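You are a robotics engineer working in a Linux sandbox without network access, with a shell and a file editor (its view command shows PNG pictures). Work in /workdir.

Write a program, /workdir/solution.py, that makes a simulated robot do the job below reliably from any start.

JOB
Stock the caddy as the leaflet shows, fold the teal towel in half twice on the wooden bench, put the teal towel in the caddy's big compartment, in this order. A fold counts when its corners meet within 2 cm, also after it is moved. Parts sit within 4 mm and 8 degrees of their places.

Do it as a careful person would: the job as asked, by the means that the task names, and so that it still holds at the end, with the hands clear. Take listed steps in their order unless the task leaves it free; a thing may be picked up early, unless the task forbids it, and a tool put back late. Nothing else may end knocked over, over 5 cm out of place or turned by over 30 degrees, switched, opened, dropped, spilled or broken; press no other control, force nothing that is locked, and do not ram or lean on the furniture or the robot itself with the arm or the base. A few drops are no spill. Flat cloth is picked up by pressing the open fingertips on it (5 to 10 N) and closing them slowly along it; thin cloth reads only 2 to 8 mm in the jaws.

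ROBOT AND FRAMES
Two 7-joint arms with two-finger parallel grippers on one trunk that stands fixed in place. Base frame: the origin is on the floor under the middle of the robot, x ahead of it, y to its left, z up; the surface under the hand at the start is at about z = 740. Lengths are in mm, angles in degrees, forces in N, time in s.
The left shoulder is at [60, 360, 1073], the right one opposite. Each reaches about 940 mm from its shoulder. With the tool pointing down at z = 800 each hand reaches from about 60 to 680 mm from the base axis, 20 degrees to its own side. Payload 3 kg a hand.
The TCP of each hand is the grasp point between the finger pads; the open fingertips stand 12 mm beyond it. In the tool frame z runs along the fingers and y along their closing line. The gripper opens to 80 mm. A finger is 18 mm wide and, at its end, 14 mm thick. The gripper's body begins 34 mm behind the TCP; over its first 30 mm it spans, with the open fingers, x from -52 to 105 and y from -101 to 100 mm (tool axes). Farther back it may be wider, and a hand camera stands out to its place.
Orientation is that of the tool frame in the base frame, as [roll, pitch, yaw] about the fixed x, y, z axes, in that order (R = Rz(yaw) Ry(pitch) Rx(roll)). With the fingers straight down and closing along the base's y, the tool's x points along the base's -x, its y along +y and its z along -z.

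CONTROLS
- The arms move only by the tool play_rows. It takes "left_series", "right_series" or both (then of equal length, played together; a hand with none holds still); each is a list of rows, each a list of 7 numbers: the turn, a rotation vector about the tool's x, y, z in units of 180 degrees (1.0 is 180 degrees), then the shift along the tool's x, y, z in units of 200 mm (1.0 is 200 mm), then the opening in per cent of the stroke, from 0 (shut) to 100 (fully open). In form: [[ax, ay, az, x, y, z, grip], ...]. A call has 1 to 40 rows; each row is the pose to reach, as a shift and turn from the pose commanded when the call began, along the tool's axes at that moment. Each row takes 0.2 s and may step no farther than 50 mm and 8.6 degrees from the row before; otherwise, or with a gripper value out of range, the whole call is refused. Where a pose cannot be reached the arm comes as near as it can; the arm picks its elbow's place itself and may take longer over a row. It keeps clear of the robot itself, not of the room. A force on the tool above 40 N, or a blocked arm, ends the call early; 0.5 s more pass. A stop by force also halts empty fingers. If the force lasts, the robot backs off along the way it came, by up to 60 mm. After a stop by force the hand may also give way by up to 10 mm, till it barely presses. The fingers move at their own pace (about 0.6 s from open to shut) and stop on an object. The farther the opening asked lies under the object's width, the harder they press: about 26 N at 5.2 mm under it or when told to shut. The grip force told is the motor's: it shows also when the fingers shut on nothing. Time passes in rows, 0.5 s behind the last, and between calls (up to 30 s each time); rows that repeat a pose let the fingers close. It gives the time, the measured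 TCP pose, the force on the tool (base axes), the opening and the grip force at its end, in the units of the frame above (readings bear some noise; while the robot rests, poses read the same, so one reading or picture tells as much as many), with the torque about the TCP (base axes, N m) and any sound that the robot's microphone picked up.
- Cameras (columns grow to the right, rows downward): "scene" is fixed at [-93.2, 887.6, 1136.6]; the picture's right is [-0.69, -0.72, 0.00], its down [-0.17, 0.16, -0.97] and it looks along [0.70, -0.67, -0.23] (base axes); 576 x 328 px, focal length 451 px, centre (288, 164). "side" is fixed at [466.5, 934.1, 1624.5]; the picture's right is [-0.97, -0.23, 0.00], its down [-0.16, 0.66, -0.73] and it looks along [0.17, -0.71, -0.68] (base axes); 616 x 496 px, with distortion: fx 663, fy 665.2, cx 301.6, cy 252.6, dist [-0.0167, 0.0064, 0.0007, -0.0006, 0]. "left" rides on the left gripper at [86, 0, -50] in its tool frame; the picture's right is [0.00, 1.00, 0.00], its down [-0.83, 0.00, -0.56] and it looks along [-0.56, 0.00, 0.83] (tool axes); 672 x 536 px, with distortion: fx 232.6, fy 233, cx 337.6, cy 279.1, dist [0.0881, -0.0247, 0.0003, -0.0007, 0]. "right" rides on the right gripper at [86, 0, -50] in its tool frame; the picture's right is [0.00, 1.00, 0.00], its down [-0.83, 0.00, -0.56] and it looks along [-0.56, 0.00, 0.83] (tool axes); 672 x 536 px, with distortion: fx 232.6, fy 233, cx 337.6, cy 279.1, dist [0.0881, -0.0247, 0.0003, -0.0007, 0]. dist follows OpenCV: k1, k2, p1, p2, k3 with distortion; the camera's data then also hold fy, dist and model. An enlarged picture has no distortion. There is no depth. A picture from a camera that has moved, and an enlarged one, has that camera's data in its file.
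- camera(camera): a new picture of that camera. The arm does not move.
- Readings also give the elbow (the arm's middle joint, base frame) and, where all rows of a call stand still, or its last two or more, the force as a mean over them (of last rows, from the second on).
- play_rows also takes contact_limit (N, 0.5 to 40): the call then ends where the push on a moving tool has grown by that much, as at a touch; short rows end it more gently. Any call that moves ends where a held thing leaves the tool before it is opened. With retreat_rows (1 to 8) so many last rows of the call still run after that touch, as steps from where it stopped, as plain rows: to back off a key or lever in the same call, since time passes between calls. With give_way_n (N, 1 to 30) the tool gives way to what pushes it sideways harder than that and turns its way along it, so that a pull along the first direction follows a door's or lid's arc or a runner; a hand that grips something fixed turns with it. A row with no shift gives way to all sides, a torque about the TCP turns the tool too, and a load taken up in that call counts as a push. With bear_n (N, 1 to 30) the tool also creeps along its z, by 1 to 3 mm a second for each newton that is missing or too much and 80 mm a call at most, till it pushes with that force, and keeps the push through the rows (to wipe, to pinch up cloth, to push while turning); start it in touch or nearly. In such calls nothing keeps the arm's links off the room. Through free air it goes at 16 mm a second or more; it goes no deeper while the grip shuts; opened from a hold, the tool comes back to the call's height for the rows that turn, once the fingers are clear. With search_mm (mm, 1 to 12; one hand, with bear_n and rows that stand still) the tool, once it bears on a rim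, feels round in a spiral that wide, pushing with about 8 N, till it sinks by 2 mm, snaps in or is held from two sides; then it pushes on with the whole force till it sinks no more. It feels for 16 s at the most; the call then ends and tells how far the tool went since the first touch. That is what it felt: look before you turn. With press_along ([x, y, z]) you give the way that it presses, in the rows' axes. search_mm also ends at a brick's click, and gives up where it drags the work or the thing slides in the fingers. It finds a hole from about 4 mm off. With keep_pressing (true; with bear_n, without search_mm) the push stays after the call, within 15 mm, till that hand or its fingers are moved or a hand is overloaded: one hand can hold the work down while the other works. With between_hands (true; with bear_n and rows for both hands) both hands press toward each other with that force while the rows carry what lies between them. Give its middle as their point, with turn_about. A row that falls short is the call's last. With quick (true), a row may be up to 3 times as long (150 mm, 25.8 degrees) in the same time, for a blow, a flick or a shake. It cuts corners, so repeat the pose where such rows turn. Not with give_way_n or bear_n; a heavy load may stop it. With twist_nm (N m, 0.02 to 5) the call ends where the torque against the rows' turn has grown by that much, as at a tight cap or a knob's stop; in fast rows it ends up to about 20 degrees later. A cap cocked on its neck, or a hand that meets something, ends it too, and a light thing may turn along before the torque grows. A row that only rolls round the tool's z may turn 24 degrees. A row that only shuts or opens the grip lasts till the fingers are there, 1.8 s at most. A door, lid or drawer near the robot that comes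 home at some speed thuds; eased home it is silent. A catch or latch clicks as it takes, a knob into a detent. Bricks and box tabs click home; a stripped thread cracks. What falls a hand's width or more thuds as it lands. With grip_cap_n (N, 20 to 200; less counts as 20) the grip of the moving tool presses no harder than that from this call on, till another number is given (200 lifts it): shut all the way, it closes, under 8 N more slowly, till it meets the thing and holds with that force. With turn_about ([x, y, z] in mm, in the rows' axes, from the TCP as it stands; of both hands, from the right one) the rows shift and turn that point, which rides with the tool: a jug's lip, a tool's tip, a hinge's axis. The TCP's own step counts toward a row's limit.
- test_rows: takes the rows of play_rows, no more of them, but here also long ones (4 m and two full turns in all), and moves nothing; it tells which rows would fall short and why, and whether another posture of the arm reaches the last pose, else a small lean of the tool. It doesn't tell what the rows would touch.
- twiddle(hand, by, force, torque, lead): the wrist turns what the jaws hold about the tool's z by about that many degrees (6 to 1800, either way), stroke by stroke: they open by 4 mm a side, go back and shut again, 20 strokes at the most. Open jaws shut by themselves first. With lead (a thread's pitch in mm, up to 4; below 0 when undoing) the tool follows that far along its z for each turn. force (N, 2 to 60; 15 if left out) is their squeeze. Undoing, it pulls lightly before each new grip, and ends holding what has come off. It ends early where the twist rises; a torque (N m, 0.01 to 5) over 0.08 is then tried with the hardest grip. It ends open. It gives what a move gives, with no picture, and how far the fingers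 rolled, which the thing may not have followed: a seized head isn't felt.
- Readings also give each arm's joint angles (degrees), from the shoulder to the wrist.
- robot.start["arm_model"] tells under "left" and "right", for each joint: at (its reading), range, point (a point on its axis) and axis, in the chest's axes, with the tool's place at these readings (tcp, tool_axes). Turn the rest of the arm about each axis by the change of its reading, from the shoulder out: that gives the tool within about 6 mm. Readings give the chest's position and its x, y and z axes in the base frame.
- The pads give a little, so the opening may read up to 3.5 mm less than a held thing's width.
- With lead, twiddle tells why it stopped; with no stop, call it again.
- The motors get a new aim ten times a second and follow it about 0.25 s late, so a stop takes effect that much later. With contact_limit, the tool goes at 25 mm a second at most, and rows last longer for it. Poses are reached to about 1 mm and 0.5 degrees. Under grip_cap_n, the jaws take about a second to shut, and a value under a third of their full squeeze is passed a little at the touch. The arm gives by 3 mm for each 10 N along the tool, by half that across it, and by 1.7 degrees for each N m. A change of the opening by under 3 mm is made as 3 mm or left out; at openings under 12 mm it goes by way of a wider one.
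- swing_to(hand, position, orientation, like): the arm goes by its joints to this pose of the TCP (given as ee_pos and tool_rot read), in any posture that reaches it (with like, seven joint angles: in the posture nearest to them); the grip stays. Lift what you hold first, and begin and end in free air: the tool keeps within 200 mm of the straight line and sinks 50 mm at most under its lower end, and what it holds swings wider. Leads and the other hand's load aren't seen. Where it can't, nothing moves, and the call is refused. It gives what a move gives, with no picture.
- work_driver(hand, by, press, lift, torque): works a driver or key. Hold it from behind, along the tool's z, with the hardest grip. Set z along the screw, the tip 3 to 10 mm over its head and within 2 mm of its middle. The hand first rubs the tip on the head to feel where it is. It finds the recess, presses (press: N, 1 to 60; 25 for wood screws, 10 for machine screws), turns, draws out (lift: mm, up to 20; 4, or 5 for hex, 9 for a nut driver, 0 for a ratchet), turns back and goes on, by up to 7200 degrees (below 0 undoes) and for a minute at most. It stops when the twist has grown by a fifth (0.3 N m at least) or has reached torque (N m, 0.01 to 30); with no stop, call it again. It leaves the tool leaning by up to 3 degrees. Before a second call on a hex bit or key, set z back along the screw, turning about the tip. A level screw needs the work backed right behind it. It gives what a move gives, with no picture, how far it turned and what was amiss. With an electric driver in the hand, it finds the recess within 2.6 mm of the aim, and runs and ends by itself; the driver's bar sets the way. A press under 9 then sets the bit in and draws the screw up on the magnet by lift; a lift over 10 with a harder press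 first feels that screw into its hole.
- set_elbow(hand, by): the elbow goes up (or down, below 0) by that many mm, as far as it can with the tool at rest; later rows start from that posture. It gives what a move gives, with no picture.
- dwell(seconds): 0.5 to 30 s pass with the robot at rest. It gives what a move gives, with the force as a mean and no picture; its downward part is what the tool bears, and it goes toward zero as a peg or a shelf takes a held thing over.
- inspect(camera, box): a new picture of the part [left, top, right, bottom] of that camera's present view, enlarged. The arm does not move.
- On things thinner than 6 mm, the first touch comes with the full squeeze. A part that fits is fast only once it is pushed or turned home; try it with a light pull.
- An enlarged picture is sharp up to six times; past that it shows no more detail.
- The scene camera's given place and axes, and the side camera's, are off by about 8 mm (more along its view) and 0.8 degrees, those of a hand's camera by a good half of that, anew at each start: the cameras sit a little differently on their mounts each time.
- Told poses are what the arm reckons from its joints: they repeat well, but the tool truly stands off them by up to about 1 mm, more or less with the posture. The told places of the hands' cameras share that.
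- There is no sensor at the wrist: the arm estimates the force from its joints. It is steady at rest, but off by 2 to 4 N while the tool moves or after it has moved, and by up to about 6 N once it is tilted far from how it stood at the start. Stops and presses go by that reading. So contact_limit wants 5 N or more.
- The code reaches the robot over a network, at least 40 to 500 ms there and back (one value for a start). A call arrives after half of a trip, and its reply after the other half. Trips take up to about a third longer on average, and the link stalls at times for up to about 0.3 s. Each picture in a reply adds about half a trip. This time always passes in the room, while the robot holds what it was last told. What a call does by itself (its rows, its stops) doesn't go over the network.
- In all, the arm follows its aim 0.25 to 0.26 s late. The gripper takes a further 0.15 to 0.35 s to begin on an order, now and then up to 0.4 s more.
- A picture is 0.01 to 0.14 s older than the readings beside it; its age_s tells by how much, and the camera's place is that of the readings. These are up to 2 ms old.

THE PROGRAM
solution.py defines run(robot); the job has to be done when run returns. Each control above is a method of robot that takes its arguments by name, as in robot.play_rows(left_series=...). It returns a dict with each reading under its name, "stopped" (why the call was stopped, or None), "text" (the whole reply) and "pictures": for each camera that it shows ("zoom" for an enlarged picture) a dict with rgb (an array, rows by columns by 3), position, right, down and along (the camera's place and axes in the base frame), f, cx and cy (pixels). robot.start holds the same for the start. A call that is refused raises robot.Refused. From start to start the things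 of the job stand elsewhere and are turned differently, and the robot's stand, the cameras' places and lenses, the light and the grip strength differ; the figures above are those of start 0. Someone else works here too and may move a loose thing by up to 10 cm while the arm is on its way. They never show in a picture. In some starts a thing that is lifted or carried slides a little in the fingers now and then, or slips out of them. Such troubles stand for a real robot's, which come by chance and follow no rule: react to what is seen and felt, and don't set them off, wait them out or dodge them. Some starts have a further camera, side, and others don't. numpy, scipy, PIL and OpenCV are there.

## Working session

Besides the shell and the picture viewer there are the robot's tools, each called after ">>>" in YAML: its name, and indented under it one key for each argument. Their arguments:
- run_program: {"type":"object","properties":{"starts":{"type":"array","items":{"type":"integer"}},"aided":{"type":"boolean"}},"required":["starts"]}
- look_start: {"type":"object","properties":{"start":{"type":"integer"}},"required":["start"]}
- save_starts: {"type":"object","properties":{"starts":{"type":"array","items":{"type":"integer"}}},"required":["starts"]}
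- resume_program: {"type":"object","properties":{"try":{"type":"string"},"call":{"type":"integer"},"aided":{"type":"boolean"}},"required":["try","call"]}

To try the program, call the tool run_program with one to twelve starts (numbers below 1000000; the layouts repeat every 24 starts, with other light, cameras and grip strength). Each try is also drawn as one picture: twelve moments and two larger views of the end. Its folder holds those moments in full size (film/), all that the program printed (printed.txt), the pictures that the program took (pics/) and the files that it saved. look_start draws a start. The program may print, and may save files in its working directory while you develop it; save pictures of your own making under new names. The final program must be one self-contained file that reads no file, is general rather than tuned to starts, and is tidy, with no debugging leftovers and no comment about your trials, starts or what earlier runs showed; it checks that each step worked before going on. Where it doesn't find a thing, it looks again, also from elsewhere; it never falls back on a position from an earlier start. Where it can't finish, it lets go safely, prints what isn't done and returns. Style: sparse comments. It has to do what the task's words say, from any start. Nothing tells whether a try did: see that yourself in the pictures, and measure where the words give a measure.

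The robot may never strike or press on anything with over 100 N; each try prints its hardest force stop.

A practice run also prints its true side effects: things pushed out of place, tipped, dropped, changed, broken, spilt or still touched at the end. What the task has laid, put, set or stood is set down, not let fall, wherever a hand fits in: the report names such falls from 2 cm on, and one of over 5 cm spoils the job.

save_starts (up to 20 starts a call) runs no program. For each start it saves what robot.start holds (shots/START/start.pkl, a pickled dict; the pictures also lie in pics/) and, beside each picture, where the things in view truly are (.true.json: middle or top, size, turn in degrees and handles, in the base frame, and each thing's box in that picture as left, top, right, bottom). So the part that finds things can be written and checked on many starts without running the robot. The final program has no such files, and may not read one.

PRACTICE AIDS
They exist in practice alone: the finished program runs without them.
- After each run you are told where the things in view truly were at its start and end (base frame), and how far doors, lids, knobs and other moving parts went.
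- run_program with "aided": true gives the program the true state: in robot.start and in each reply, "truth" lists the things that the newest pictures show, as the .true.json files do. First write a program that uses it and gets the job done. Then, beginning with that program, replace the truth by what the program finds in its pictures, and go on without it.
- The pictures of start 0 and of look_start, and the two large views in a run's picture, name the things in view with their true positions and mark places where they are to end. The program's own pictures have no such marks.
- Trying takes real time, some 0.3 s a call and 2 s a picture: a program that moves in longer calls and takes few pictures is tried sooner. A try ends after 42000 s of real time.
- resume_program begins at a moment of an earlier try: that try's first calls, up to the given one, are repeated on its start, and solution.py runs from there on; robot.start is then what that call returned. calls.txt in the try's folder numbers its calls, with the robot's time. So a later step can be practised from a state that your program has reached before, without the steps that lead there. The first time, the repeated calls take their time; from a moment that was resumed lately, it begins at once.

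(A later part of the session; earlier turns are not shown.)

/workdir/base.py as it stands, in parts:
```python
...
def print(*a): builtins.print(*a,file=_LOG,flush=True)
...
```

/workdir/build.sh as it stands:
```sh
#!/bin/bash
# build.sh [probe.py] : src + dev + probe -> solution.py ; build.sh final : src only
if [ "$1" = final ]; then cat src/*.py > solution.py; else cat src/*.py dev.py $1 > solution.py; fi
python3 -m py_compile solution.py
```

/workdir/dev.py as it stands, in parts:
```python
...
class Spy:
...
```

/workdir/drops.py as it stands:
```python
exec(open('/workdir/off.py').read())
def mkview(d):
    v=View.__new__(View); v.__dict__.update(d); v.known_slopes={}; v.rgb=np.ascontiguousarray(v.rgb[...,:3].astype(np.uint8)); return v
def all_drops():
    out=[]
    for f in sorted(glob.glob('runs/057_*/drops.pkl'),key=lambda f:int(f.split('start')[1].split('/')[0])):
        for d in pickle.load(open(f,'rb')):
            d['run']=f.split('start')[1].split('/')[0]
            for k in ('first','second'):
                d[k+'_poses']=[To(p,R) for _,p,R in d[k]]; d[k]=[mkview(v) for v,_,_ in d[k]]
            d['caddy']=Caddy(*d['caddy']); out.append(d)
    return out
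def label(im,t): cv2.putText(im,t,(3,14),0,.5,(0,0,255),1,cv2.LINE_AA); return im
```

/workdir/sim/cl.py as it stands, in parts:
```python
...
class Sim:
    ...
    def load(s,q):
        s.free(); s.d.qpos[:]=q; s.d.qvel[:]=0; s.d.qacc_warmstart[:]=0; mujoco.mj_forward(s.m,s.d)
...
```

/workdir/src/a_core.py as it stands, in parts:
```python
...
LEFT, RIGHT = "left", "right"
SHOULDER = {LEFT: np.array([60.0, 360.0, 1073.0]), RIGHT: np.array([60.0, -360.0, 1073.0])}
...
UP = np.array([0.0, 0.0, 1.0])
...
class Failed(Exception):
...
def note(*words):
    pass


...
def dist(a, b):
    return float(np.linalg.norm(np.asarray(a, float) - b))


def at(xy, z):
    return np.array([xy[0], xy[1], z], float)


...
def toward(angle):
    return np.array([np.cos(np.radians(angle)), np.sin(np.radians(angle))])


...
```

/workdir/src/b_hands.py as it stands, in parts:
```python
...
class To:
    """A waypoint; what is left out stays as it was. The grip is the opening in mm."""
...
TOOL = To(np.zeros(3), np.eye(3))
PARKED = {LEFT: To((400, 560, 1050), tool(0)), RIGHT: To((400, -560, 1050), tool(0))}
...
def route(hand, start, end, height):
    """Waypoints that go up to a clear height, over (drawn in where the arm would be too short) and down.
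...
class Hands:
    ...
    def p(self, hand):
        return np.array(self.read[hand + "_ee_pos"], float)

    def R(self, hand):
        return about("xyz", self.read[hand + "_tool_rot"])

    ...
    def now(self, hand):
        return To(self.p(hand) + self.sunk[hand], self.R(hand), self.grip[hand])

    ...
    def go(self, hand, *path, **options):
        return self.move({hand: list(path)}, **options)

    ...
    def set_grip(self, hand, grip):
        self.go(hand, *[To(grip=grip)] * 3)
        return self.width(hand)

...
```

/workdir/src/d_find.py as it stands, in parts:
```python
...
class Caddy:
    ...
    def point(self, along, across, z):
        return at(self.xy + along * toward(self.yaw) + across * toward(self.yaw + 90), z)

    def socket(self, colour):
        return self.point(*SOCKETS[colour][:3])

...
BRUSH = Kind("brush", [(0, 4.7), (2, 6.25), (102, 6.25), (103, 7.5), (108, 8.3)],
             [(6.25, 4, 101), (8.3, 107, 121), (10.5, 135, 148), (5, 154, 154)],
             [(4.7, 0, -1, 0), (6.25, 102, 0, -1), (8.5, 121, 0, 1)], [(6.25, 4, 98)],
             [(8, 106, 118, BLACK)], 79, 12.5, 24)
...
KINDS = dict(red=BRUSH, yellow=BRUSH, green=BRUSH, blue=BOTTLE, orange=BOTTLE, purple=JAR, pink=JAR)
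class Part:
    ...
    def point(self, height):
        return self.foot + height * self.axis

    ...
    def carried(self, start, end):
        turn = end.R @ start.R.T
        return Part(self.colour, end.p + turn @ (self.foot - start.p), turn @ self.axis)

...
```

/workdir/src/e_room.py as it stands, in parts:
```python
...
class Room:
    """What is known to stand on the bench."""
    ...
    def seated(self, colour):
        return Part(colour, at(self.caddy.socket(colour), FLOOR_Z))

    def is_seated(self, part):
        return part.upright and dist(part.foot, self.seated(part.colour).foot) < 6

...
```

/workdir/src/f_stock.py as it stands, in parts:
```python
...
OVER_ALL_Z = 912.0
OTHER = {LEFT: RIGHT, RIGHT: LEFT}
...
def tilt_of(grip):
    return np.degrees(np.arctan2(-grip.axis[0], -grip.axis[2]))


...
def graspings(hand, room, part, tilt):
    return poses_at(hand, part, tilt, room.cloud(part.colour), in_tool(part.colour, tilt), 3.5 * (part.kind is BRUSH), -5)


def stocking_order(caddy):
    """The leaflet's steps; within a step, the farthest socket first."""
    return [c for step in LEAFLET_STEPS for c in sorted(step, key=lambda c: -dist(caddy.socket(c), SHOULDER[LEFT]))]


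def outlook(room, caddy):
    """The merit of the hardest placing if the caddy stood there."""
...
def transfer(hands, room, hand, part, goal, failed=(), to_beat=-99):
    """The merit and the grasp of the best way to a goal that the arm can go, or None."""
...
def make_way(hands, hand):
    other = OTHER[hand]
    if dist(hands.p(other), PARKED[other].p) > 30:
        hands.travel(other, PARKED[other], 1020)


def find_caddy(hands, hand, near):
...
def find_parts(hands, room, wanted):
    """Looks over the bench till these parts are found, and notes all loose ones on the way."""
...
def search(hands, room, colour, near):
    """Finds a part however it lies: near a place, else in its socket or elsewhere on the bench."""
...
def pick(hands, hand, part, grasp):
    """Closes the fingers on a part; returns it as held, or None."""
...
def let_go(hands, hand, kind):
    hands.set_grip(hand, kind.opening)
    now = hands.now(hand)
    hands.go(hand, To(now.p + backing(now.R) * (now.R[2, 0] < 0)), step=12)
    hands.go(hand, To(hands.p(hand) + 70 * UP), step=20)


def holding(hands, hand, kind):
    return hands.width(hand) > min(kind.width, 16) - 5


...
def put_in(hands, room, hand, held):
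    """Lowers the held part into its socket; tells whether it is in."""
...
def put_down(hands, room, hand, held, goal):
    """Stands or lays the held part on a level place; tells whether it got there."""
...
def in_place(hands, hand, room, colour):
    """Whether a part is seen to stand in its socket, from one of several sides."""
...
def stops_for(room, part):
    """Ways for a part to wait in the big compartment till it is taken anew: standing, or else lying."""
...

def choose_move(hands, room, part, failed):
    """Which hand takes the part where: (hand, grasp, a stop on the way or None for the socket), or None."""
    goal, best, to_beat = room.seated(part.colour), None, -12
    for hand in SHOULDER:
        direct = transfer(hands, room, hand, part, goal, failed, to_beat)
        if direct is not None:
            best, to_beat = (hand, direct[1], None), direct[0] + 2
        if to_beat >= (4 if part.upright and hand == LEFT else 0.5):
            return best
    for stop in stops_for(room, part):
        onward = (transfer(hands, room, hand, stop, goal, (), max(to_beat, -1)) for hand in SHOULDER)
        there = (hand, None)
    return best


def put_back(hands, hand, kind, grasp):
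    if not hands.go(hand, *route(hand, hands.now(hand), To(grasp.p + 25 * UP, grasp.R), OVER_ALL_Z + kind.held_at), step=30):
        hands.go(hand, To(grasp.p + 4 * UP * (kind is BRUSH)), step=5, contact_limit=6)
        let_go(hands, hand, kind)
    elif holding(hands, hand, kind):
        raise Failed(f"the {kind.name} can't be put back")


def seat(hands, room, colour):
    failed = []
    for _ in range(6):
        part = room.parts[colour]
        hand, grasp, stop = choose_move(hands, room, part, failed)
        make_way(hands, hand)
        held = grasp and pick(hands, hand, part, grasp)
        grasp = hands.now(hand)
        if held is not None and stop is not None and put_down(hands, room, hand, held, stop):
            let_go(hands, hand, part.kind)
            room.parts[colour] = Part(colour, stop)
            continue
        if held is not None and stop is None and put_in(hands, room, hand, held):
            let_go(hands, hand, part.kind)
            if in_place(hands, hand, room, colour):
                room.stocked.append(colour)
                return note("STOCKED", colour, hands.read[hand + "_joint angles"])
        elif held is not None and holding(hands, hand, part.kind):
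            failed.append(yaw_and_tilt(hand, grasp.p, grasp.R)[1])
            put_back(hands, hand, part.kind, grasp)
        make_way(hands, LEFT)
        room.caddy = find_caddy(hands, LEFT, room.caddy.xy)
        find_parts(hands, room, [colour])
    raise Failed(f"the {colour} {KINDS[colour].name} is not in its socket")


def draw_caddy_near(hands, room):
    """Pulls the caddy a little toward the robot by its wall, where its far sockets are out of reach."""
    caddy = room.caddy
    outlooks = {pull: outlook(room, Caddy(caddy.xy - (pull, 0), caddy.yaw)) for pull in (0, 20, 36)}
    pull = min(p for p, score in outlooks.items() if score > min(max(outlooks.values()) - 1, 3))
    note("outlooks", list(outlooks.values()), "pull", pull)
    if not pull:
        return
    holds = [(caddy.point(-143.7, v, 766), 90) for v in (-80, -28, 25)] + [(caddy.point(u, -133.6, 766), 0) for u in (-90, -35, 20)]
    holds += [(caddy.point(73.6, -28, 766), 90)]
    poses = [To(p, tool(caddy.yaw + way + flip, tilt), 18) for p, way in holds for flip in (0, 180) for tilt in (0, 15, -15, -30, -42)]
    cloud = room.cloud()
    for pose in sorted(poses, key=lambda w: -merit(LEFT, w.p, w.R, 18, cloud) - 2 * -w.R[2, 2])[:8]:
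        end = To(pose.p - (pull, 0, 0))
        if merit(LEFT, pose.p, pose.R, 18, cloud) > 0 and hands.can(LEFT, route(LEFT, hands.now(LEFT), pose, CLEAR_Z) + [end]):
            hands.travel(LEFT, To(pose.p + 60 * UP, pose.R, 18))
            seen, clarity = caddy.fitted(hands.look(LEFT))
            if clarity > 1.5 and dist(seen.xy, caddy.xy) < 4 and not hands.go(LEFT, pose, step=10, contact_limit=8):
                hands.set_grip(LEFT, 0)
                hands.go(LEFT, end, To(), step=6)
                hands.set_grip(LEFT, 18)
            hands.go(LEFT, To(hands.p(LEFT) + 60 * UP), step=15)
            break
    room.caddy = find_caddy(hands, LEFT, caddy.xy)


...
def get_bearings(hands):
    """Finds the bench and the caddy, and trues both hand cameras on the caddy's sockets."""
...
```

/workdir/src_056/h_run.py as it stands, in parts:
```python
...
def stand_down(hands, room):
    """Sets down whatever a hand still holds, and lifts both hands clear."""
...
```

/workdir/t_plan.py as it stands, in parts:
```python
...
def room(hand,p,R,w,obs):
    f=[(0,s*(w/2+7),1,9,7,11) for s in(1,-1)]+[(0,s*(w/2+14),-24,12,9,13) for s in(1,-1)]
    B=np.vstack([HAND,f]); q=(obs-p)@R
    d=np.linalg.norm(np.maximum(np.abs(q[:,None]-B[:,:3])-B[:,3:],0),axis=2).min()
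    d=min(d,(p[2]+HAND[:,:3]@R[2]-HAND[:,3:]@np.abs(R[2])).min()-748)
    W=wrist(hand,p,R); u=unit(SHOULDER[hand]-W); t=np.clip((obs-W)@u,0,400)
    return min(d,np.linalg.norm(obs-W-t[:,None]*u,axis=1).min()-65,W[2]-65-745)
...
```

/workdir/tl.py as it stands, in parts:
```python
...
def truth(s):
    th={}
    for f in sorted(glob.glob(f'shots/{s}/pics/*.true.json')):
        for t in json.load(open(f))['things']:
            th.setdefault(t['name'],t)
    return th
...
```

```bash
cd /workdir; python3 - <<'EOF'
s=open('src/f_stock.py').read()
def between(a,b): return s.index(a), s.index(b)
i,j=between('def choose_move','def put_back')
s=s[:i]+'''def choose_move(hands, room, part, failed):
    """Which hand takes the part where: (hand, grasp, a stop on the way or None for the socket), or None."""
    goal, best, to_beat = room.seated(part.colour), None, -9
    for hand in SHOULDER:
        direct = transfer(hands, room, hand, part, goal, failed, to_beat)
        if direct is not None:
            best, to_beat = (hand, direct[1], None), direct[0] + 2
        if to_beat >= (4 if part.upright else 0):
            return best
    for stop, hand in product(stops_for(room, part), SHOULDER):
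        relay = transfer(hands, room, hand, part, stop, failed, to_beat)
        if relay is not None and any(transfer(hands, room, h, stop, goal, (), max(to_beat, 0)) for h in (OTHER[hand], hand)):
            return hand, relay[1], stop
    return best


'''+s[j:]
i,j=between('def put_back','def draw_caddy_near')
s=s[:i]+'''def put_back(hands, hand, kind, grasp):
    if not hands.go(hand, *route(hand, hands.now(hand), To(grasp.p + 25 * UP, grasp.R), OVER_ALL_Z + kind.held_at), step=30):
        hands.go(hand, To(grasp.p + 4 * UP * (kind is BRUSH)), step=5, contact_limit=6)
        let_go(hands, hand, kind)
    elif holding(hands, hand, kind):
        raise Failed(f"the {kind.name} can't be put back")


def carry(hands, room, part, hand, grasp, stop):
    """Takes a part to a stop or to its socket; tells whether it got there."""
    make_way(hands, hand)
    held = pick(hands, hand, part, grasp)
    if held is None:
        return False
    grasp = hands.now(hand)
    if put_in(hands, room, hand, held) if stop is None else put_down(hands, room, hand, held, stop):
        let_go(hands, hand, part.kind)
        return stop is not None or in_place(hands, hand, room, part.colour)
    if holding(hands, hand, part.kind):
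        put_back(hands, hand, part.kind, grasp)
    return False


def seat(hands, room, colour):
    """Moves a part till it stands in its socket; after a mishap it is sought afresh."""
    failed = []
    for _ in range(8):
        part, planned = room.parts[colour], room.caddy
        hand, grasp, stop = choose_move(hands, room, part, failed) or (None, None, None)
        if hand is not None and carry(hands, room, part, hand, grasp, stop):
            if stop is None or stop.upright:
                room.parts[colour] = stop or room.seated(colour)
            else:
                room.parts[colour] = search(hands, room, colour, stop.point(50))
        else:
            near = part.foot if hand is None else hands.p(hand)
            make_way(hands, LEFT)
            room.caddy = find_caddy(hands, LEFT, room.caddy.xy)
            find_parts(hands, room, [])
            room.parts[colour] = search(hands, room, colour, near)
            if dist(planned.xy, room.caddy.xy) > 25:
                draw_caddy_near(hands, room)
            if hand is not None and dist(room.parts[colour].foot, part.foot) < 15:
                failed.append((hand, tilt_of(part.carried(grasp, TOOL))))
        if room.is_seated(room.parts[colour]):
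            room.stocked.append(colour)
            return note("STOCKED", colour)
    raise Failed(f"the {colour} {KINDS[colour].name} is not in its socket")


'''+s[j:]
open('src/f_stock.py','w').write(s)
EOF
grep -n "def find_parts" -A18 src/f_stock.py
```

```text
113:def find_parts(hands, room, wanted):
114-    """Looks over the bench till these parts are found, and notes all loose ones on the way."""
115-    make_way(hands, LEFT)
116-    missing = set(wanted)
117-    for offset, turn in (((70, 310), 0), ((90, 420), -30), ((40, 250), 40), ((0, 20), 0), ((-90, 170), -40), ((0, -230), 0)):
118-        hands.travel(LEFT, viewpoint(LEFT, at(room.caddy.xy + offset, 760), 350, turn, -15, 1000), 1000)
119-        hands.set_grip(LEFT, OPEN)
120-        view = hands.look(LEFT)
121-        for colour in set(KINDS) - set(room.stocked):
122-            score, part = spot_part(view, colour, room.caddy, room.plan)
123-            if score > (2.25 if colour in missing else 2.6):
124-                room.parts[colour] = part
125-                missing.discard(colour)
126-        if not missing:
127-            return
128-    raise Failed("not found: " + ", ".join(f"the {c} {KINDS[c].name}" for c in missing))
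129-
130-
131-def look_round(hands, place):
```

```bash
cd /workdir; cat > q22.py <<'EOF'
_hover, _locate = hover, locate
DOOMED = set()
def truth_of(colour):
    t = Spy.me.truth.get(colour + " " + KINDS[colour].name)
    return (t["centre"], t["tilt"]) if t else (None, None)
def hover(hands, room, hand, part, goal, height, shunned=()):
    if part.colour not in DOOMED: return _hover(hands, room, hand, part, goal, height, shunned)
    DOOMED.discard(part.colour); go = hands.go
    def dropping(h, *path, **kw):
        hands.go = go
        steps = hands.steps({h: list(path)}, 36, 7.5)[h]
        k = min(int(len(steps) * RNG.uniform(0.15, 1.3)), len(steps) - 1)
        for w in steps[max(k - 2, 0):]: w.grip = part.kind.opening
        go(h, *steps[:k + 1], To(), To(), To(), step=50, turn=8.5); hands.robot.dwell(seconds=1.0)
        go(h, To(hands.p(h) + 40 * UP)); hands.set_grip(h, 0)
        note("DROP", part.colour, k, "of", len(steps))
        return "dropped"
    hands.go = dropping
    r = _hover(hands, room, hand, part, goal, height, shunned); hands.go = go
    return r
def locate(views, colour, caddy, near):
    global note
    n = note; note = lambda *a: None
    score, part = _locate(views, colour, caddy, near); note = n
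    c, tilt = truth_of(colour)
    note("  TRUE", colour, c, tilt, "err", c and dist(part.point({"brush": 77, "bottle": 61, "jar": 24}[part.kind.name]), c), "tilt", np.degrees(np.arccos(part.axis[2])))
    return score, part
def run(robot):
    global DEV_TOWEL, RNG
    DEV_TOWEL = False
    robot = Spy(robot); hands = Hands(robot)
    room = get_bearings(hands)
    RNG = np.random.default_rng(int(hands.mount[LEFT][0] * 1e6) % 100000)
    DOOMED.update(RNG.choice(list(KINDS), 4, replace=False))
    find_parts(hands, room, KINDS); draw_caddy_near(hands, room)
    for colour in stocking_order(room.caddy):
        try: seat(hands, room, colour)
        except (Failed, robot.Refused) as e:
            note("FAILED", colour, e); stand_down(hands, room)
        c, tilt = truth_of(colour); note("END", colour, c and np.array(c[:2]) - room.caddy.socket(colour)[:2], tilt)
EOF
./build.sh q22.py; python3 - <<'EOF'
import subprocess
EOF
cat > t_d8.py <<'EOF'
exec(open('drops.py').read())
import time
D=all_drops()
class H:
    def p(s,h): return PARKED[h].p
    def now(s,h): return PARKED[h]
    def can(s,*a): return True
for i,d in enumerate(D):
    if i not in (0,3,12,17,23,24,34,35,36,2,9,31): continue
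    c=d['colour']; part=Part(c,*pickle.load(open(f'/tmp/loc{i}.pkl','rb')))
    room=Room(d['corner'],d['caddy']); room.stocked=d['stocked']; room.parts={k:Part(k,*v) for k,v in d['parts'].items()}
    t0=time.time(); m=choose_move(H(),room,part,[])
    print(i,c,m and (m[0],round(tilt_of(part.carried(m[1],TOOL))),m[1].R[2].round(2),m[2] and m[2].axis.round(1)),'%.0fs'%(time.time()-t0))
EOF
python3 t_d8.py; cat t_plan24.py 2>/dev/null | head -5; cat tl.py
```

```text
0 green None 0s
2 blue ('left', -62, array([-0.47,  0.  , -0.89]), None) 0s
3 pink ('left', -110, array([ 0.37,  0.  , -0.93]), array([0.7, 0.7, 0. ])) 1s
9 red ('left', 62, array([ 0.48,  0.  , -0.88]), None) 0s
12 pink ('left', 110, array([ 0.66,  0.  , -0.75]), array([-1.,  0.,  0.])) 2s
17 red ('left', 90, array([-0.03,  0.  , -1.  ]), array([0.7, 0.7, 0. ])) 0s
23 pink ('left', -62, array([-0.41,  0.16, -0.9 ]), None) 0s
24 yellow None 0s
31 pink ('right', 15, array([-0.26,  0.  , -0.97]), None) 1s
34 green ('right', -90, array([ 0.03,  0.16, -0.99]), array([ 0., -1.,  0.])) 1s
35 orange ('left', -62, array([-0.55,  0.16, -0.82]), None) 0s
36 pink ('right', -90, array([-0.1 , -0.31, -0.95]), array([0., 1., 0.])) 3s
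import json,glob,pickle,sys
import numpy as np
def truth(s):
    th={}
    for f in sorted(glob.glob(f'shots/{s}/pics/*.true.json')):
        for t in json.load(open(f))['things']:
            th.setdefault(t['name'],t)
    return th
if __name__=='__main__':
  for s in range(24):
    d=pickle.load(open(f'shots/{s}/start.pkl','rb'))
    print('==',s,list(d['pictures']),d['left_ee_pos'],d['left_tool_rot'],d['right_ee_pos'],d['right_tool_rot'],d['chest position'], 'scene',d['pictures']['scene']['position'], d['pictures']['left']['rgb'].shape, d['pictures']['left']['f'])
    for n,t in sorted(truth(s).items()):
        print('   ',n,{k:v for k,v in t.items() if k not in('name','box','corners','foot_top_z')})
```

```bash
cd /workdir; cat > t_d9.py <<'EOF'
exec(open('drops.py').read())
class H:
    def p(s,h): return PARKED[h].p
    def now(s,h): return PARKED[h]
    def can(s,*a): return True
T=truth(0); print({k:v for k,v in T['red brush'].items() if k!='box'})
for s in range(int(sys.argv[1]),24,2):
    T=truth(s); room=Room(np.array([525.,-500]),Caddy(T['grey caddy']['centre'],T['grey caddy']['yaw']))
    for c,k in KINDS.items():
        t=T[c+' '+k.name]; ce=np.array(t['centre'])
        if k is BRUSH:
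            ax=at(toward(BY if 0 else 0),0); ax=at(toward(t.get('yaw',0)*0+T['steel tray']['yaw'] if 0 else 0),0)
            room.parts[c]=Part(c,ce-77*ax,ax)
        else: room.parts[c]=Part(c,at(ce,743))
    caddy=room.caddy
    o={pull: outlook(room, Caddy(caddy.xy-(pull,0),caddy.yaw)) for pull in (0,20,36)}
    pull=min(p for p,sc in o.items() if sc>min(max(o.values())-1,3)); room.caddy=Caddy(caddy.xy-(pull,0),caddy.yaw)
    out=[]
    for c in stocking_order(room.caddy):
        part=room.parts[c]; m=choose_move(H(),room,part,[])
        if m is None: out.append(c[0]+':NONE')
        else:
            t=round(tilt_of(part.carried(m[1],TOOL))); g=graspings(m[0],room,part,t)
            out.append('%s:%s%d/%d%s%s'%(c[:2],m[0][0],t,g[0][0],'' if abs(m[1].R[2,1])<.02 else '~','' if m[2] is None else 'R' if m[2].upright else 'L'))
        room.stocked.append(c)
    print(s,pull,' '.join(out))
EOF
(python3 t_d9.py 0 > /tmp/a.txt & python3 t_d9.py 1 > /tmp/b.txt; wait); head -1 /tmp/a.txt; sort -n /tmp/a.txt /tmp/b.txt | grep -v name
```

```text
{'name': 'red brush', 'centre': [652.0, 385.0, 758.0], 'size': [21.0, 21.0, 154.0], 'yaw': -90.0, 'tilt': 90, 'foot_top_z': [748.0, 769.0]}
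0 20 gr:l62/7 ye:l62/7 re:l62/13 or:l15/13 bl:l15/13 pu:l0/13 pi:l0/13
1 20 re:l62/7 ye:l62/9 gr:l62/13 bl:l52/13 or:l42/13 pu:l0/13 pi:l0/13
2 20 gr:l62/7 ye:l62/7 re:l62/12 or:l52/13 bl:l30/13 pu:l15/13 pi:l0/13
3 0 re:l62/7 ye:l62/13 gr:l62/13 bl:l0/10 or:l15/13 pi:l0/13 pu:l0/13
4 0 re:l62/7 ye:l62/13 gr:l62/13 bl:l0/13 or:l15/13 pi:l15/13 pu:l0/13
5 20 re:l62/7 ye:l62/10 gr:l62/13 bl:l15/13R or:l0/13 pu:l0/13 pi:l0/13
6 0 gr:l62/7 ye:l62/7 re:l62/10~ or:l15/13 bl:l15/13 pu:l0/13 pi:l0/13
7 20 gr:l62/7 ye:l62/7 re:l62/13 or:l15/13 bl:l0/12 pi:l0/13R pu:l0/13
8 0 gr:l62/7 ye:l62/7 re:l62/13 or:l52/13 bl:l15/13 pu:l15/13 pi:l0/13
9 36 gr:l62/7 re:l62/7 ye:l62/10~ or:l42/13 bl:l42/13 pu:l0/13 pi:l0/13
10 20 gr:l62/7 ye:l62/3~ re:l62/13 or:l15/13 bl:l0/9 pi:l30/13 pu:l-42/13
11 0 re:l62/7 ye:l62/11 gr:l62/13 bl:l-15/13 or:l15/13 pi:l30/13 pu:l0/13
12 36 re:l62/7 ye:l62/9 gr:l62/13 bl:l15/13 or:l15/12 pu:l0/13 pi:l0/13
13 0 gr:l62/7 ye:l62/7 re:l62/13 or:l-42/13 bl:l15/13 pu:l0/13 pi:l0/13
14 0 gr:l62/7 ye:l62/7 re:l62/13 or:l15/13R bl:l15/13 pu:l15/13 pi:l0/13
15 0 re:l62/7 ye:l62/9 gr:l62/13 bl:l15/13R or:l30/12 pi:l0/13 pu:l0/13
16 0 gr:l62/7 ye:l62/7 re:l62/13 or:l15/13 bl:l15/13 pi:l0/13R pu:l0/13R
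17 20 gr:l62/7 re:l62/7 ye:l62/10 or:l52/13 bl:l52/13 pu:l15/13 pi:l0/13
18 0 re:l62/7 ye:l62/12 gr:l62/13 bl:l15/13R or:l0/13 pi:l0/13 pu:l0/13
19 36 re:l62/7 ye:l62/9 gr:l62/13 bl:l52/11 or:l15/13 pu:l0/13 pi:l0/13
20 0 re:l62/7 ye:l62/9 gr:l62/13 bl:l42/13 or:l15/13 pu:l0/13 pi:l0/13
21 20 re:l62/7 ye:l62/13 gr:l62/13 bl:l15/13R or:l30/13 pu:l0/13 pi:l0/13
22 0 gr:l62/7 ye:l62/7 re:l62/13 or:l15/13 bl:l15/13 pu:l0/13 pi:l0/13
23 0 re:l62/7 ye:l62/10 gr:l62/13 bl:l-15/13 or:l15/13 pi:l30/13 pu:l0/13
```

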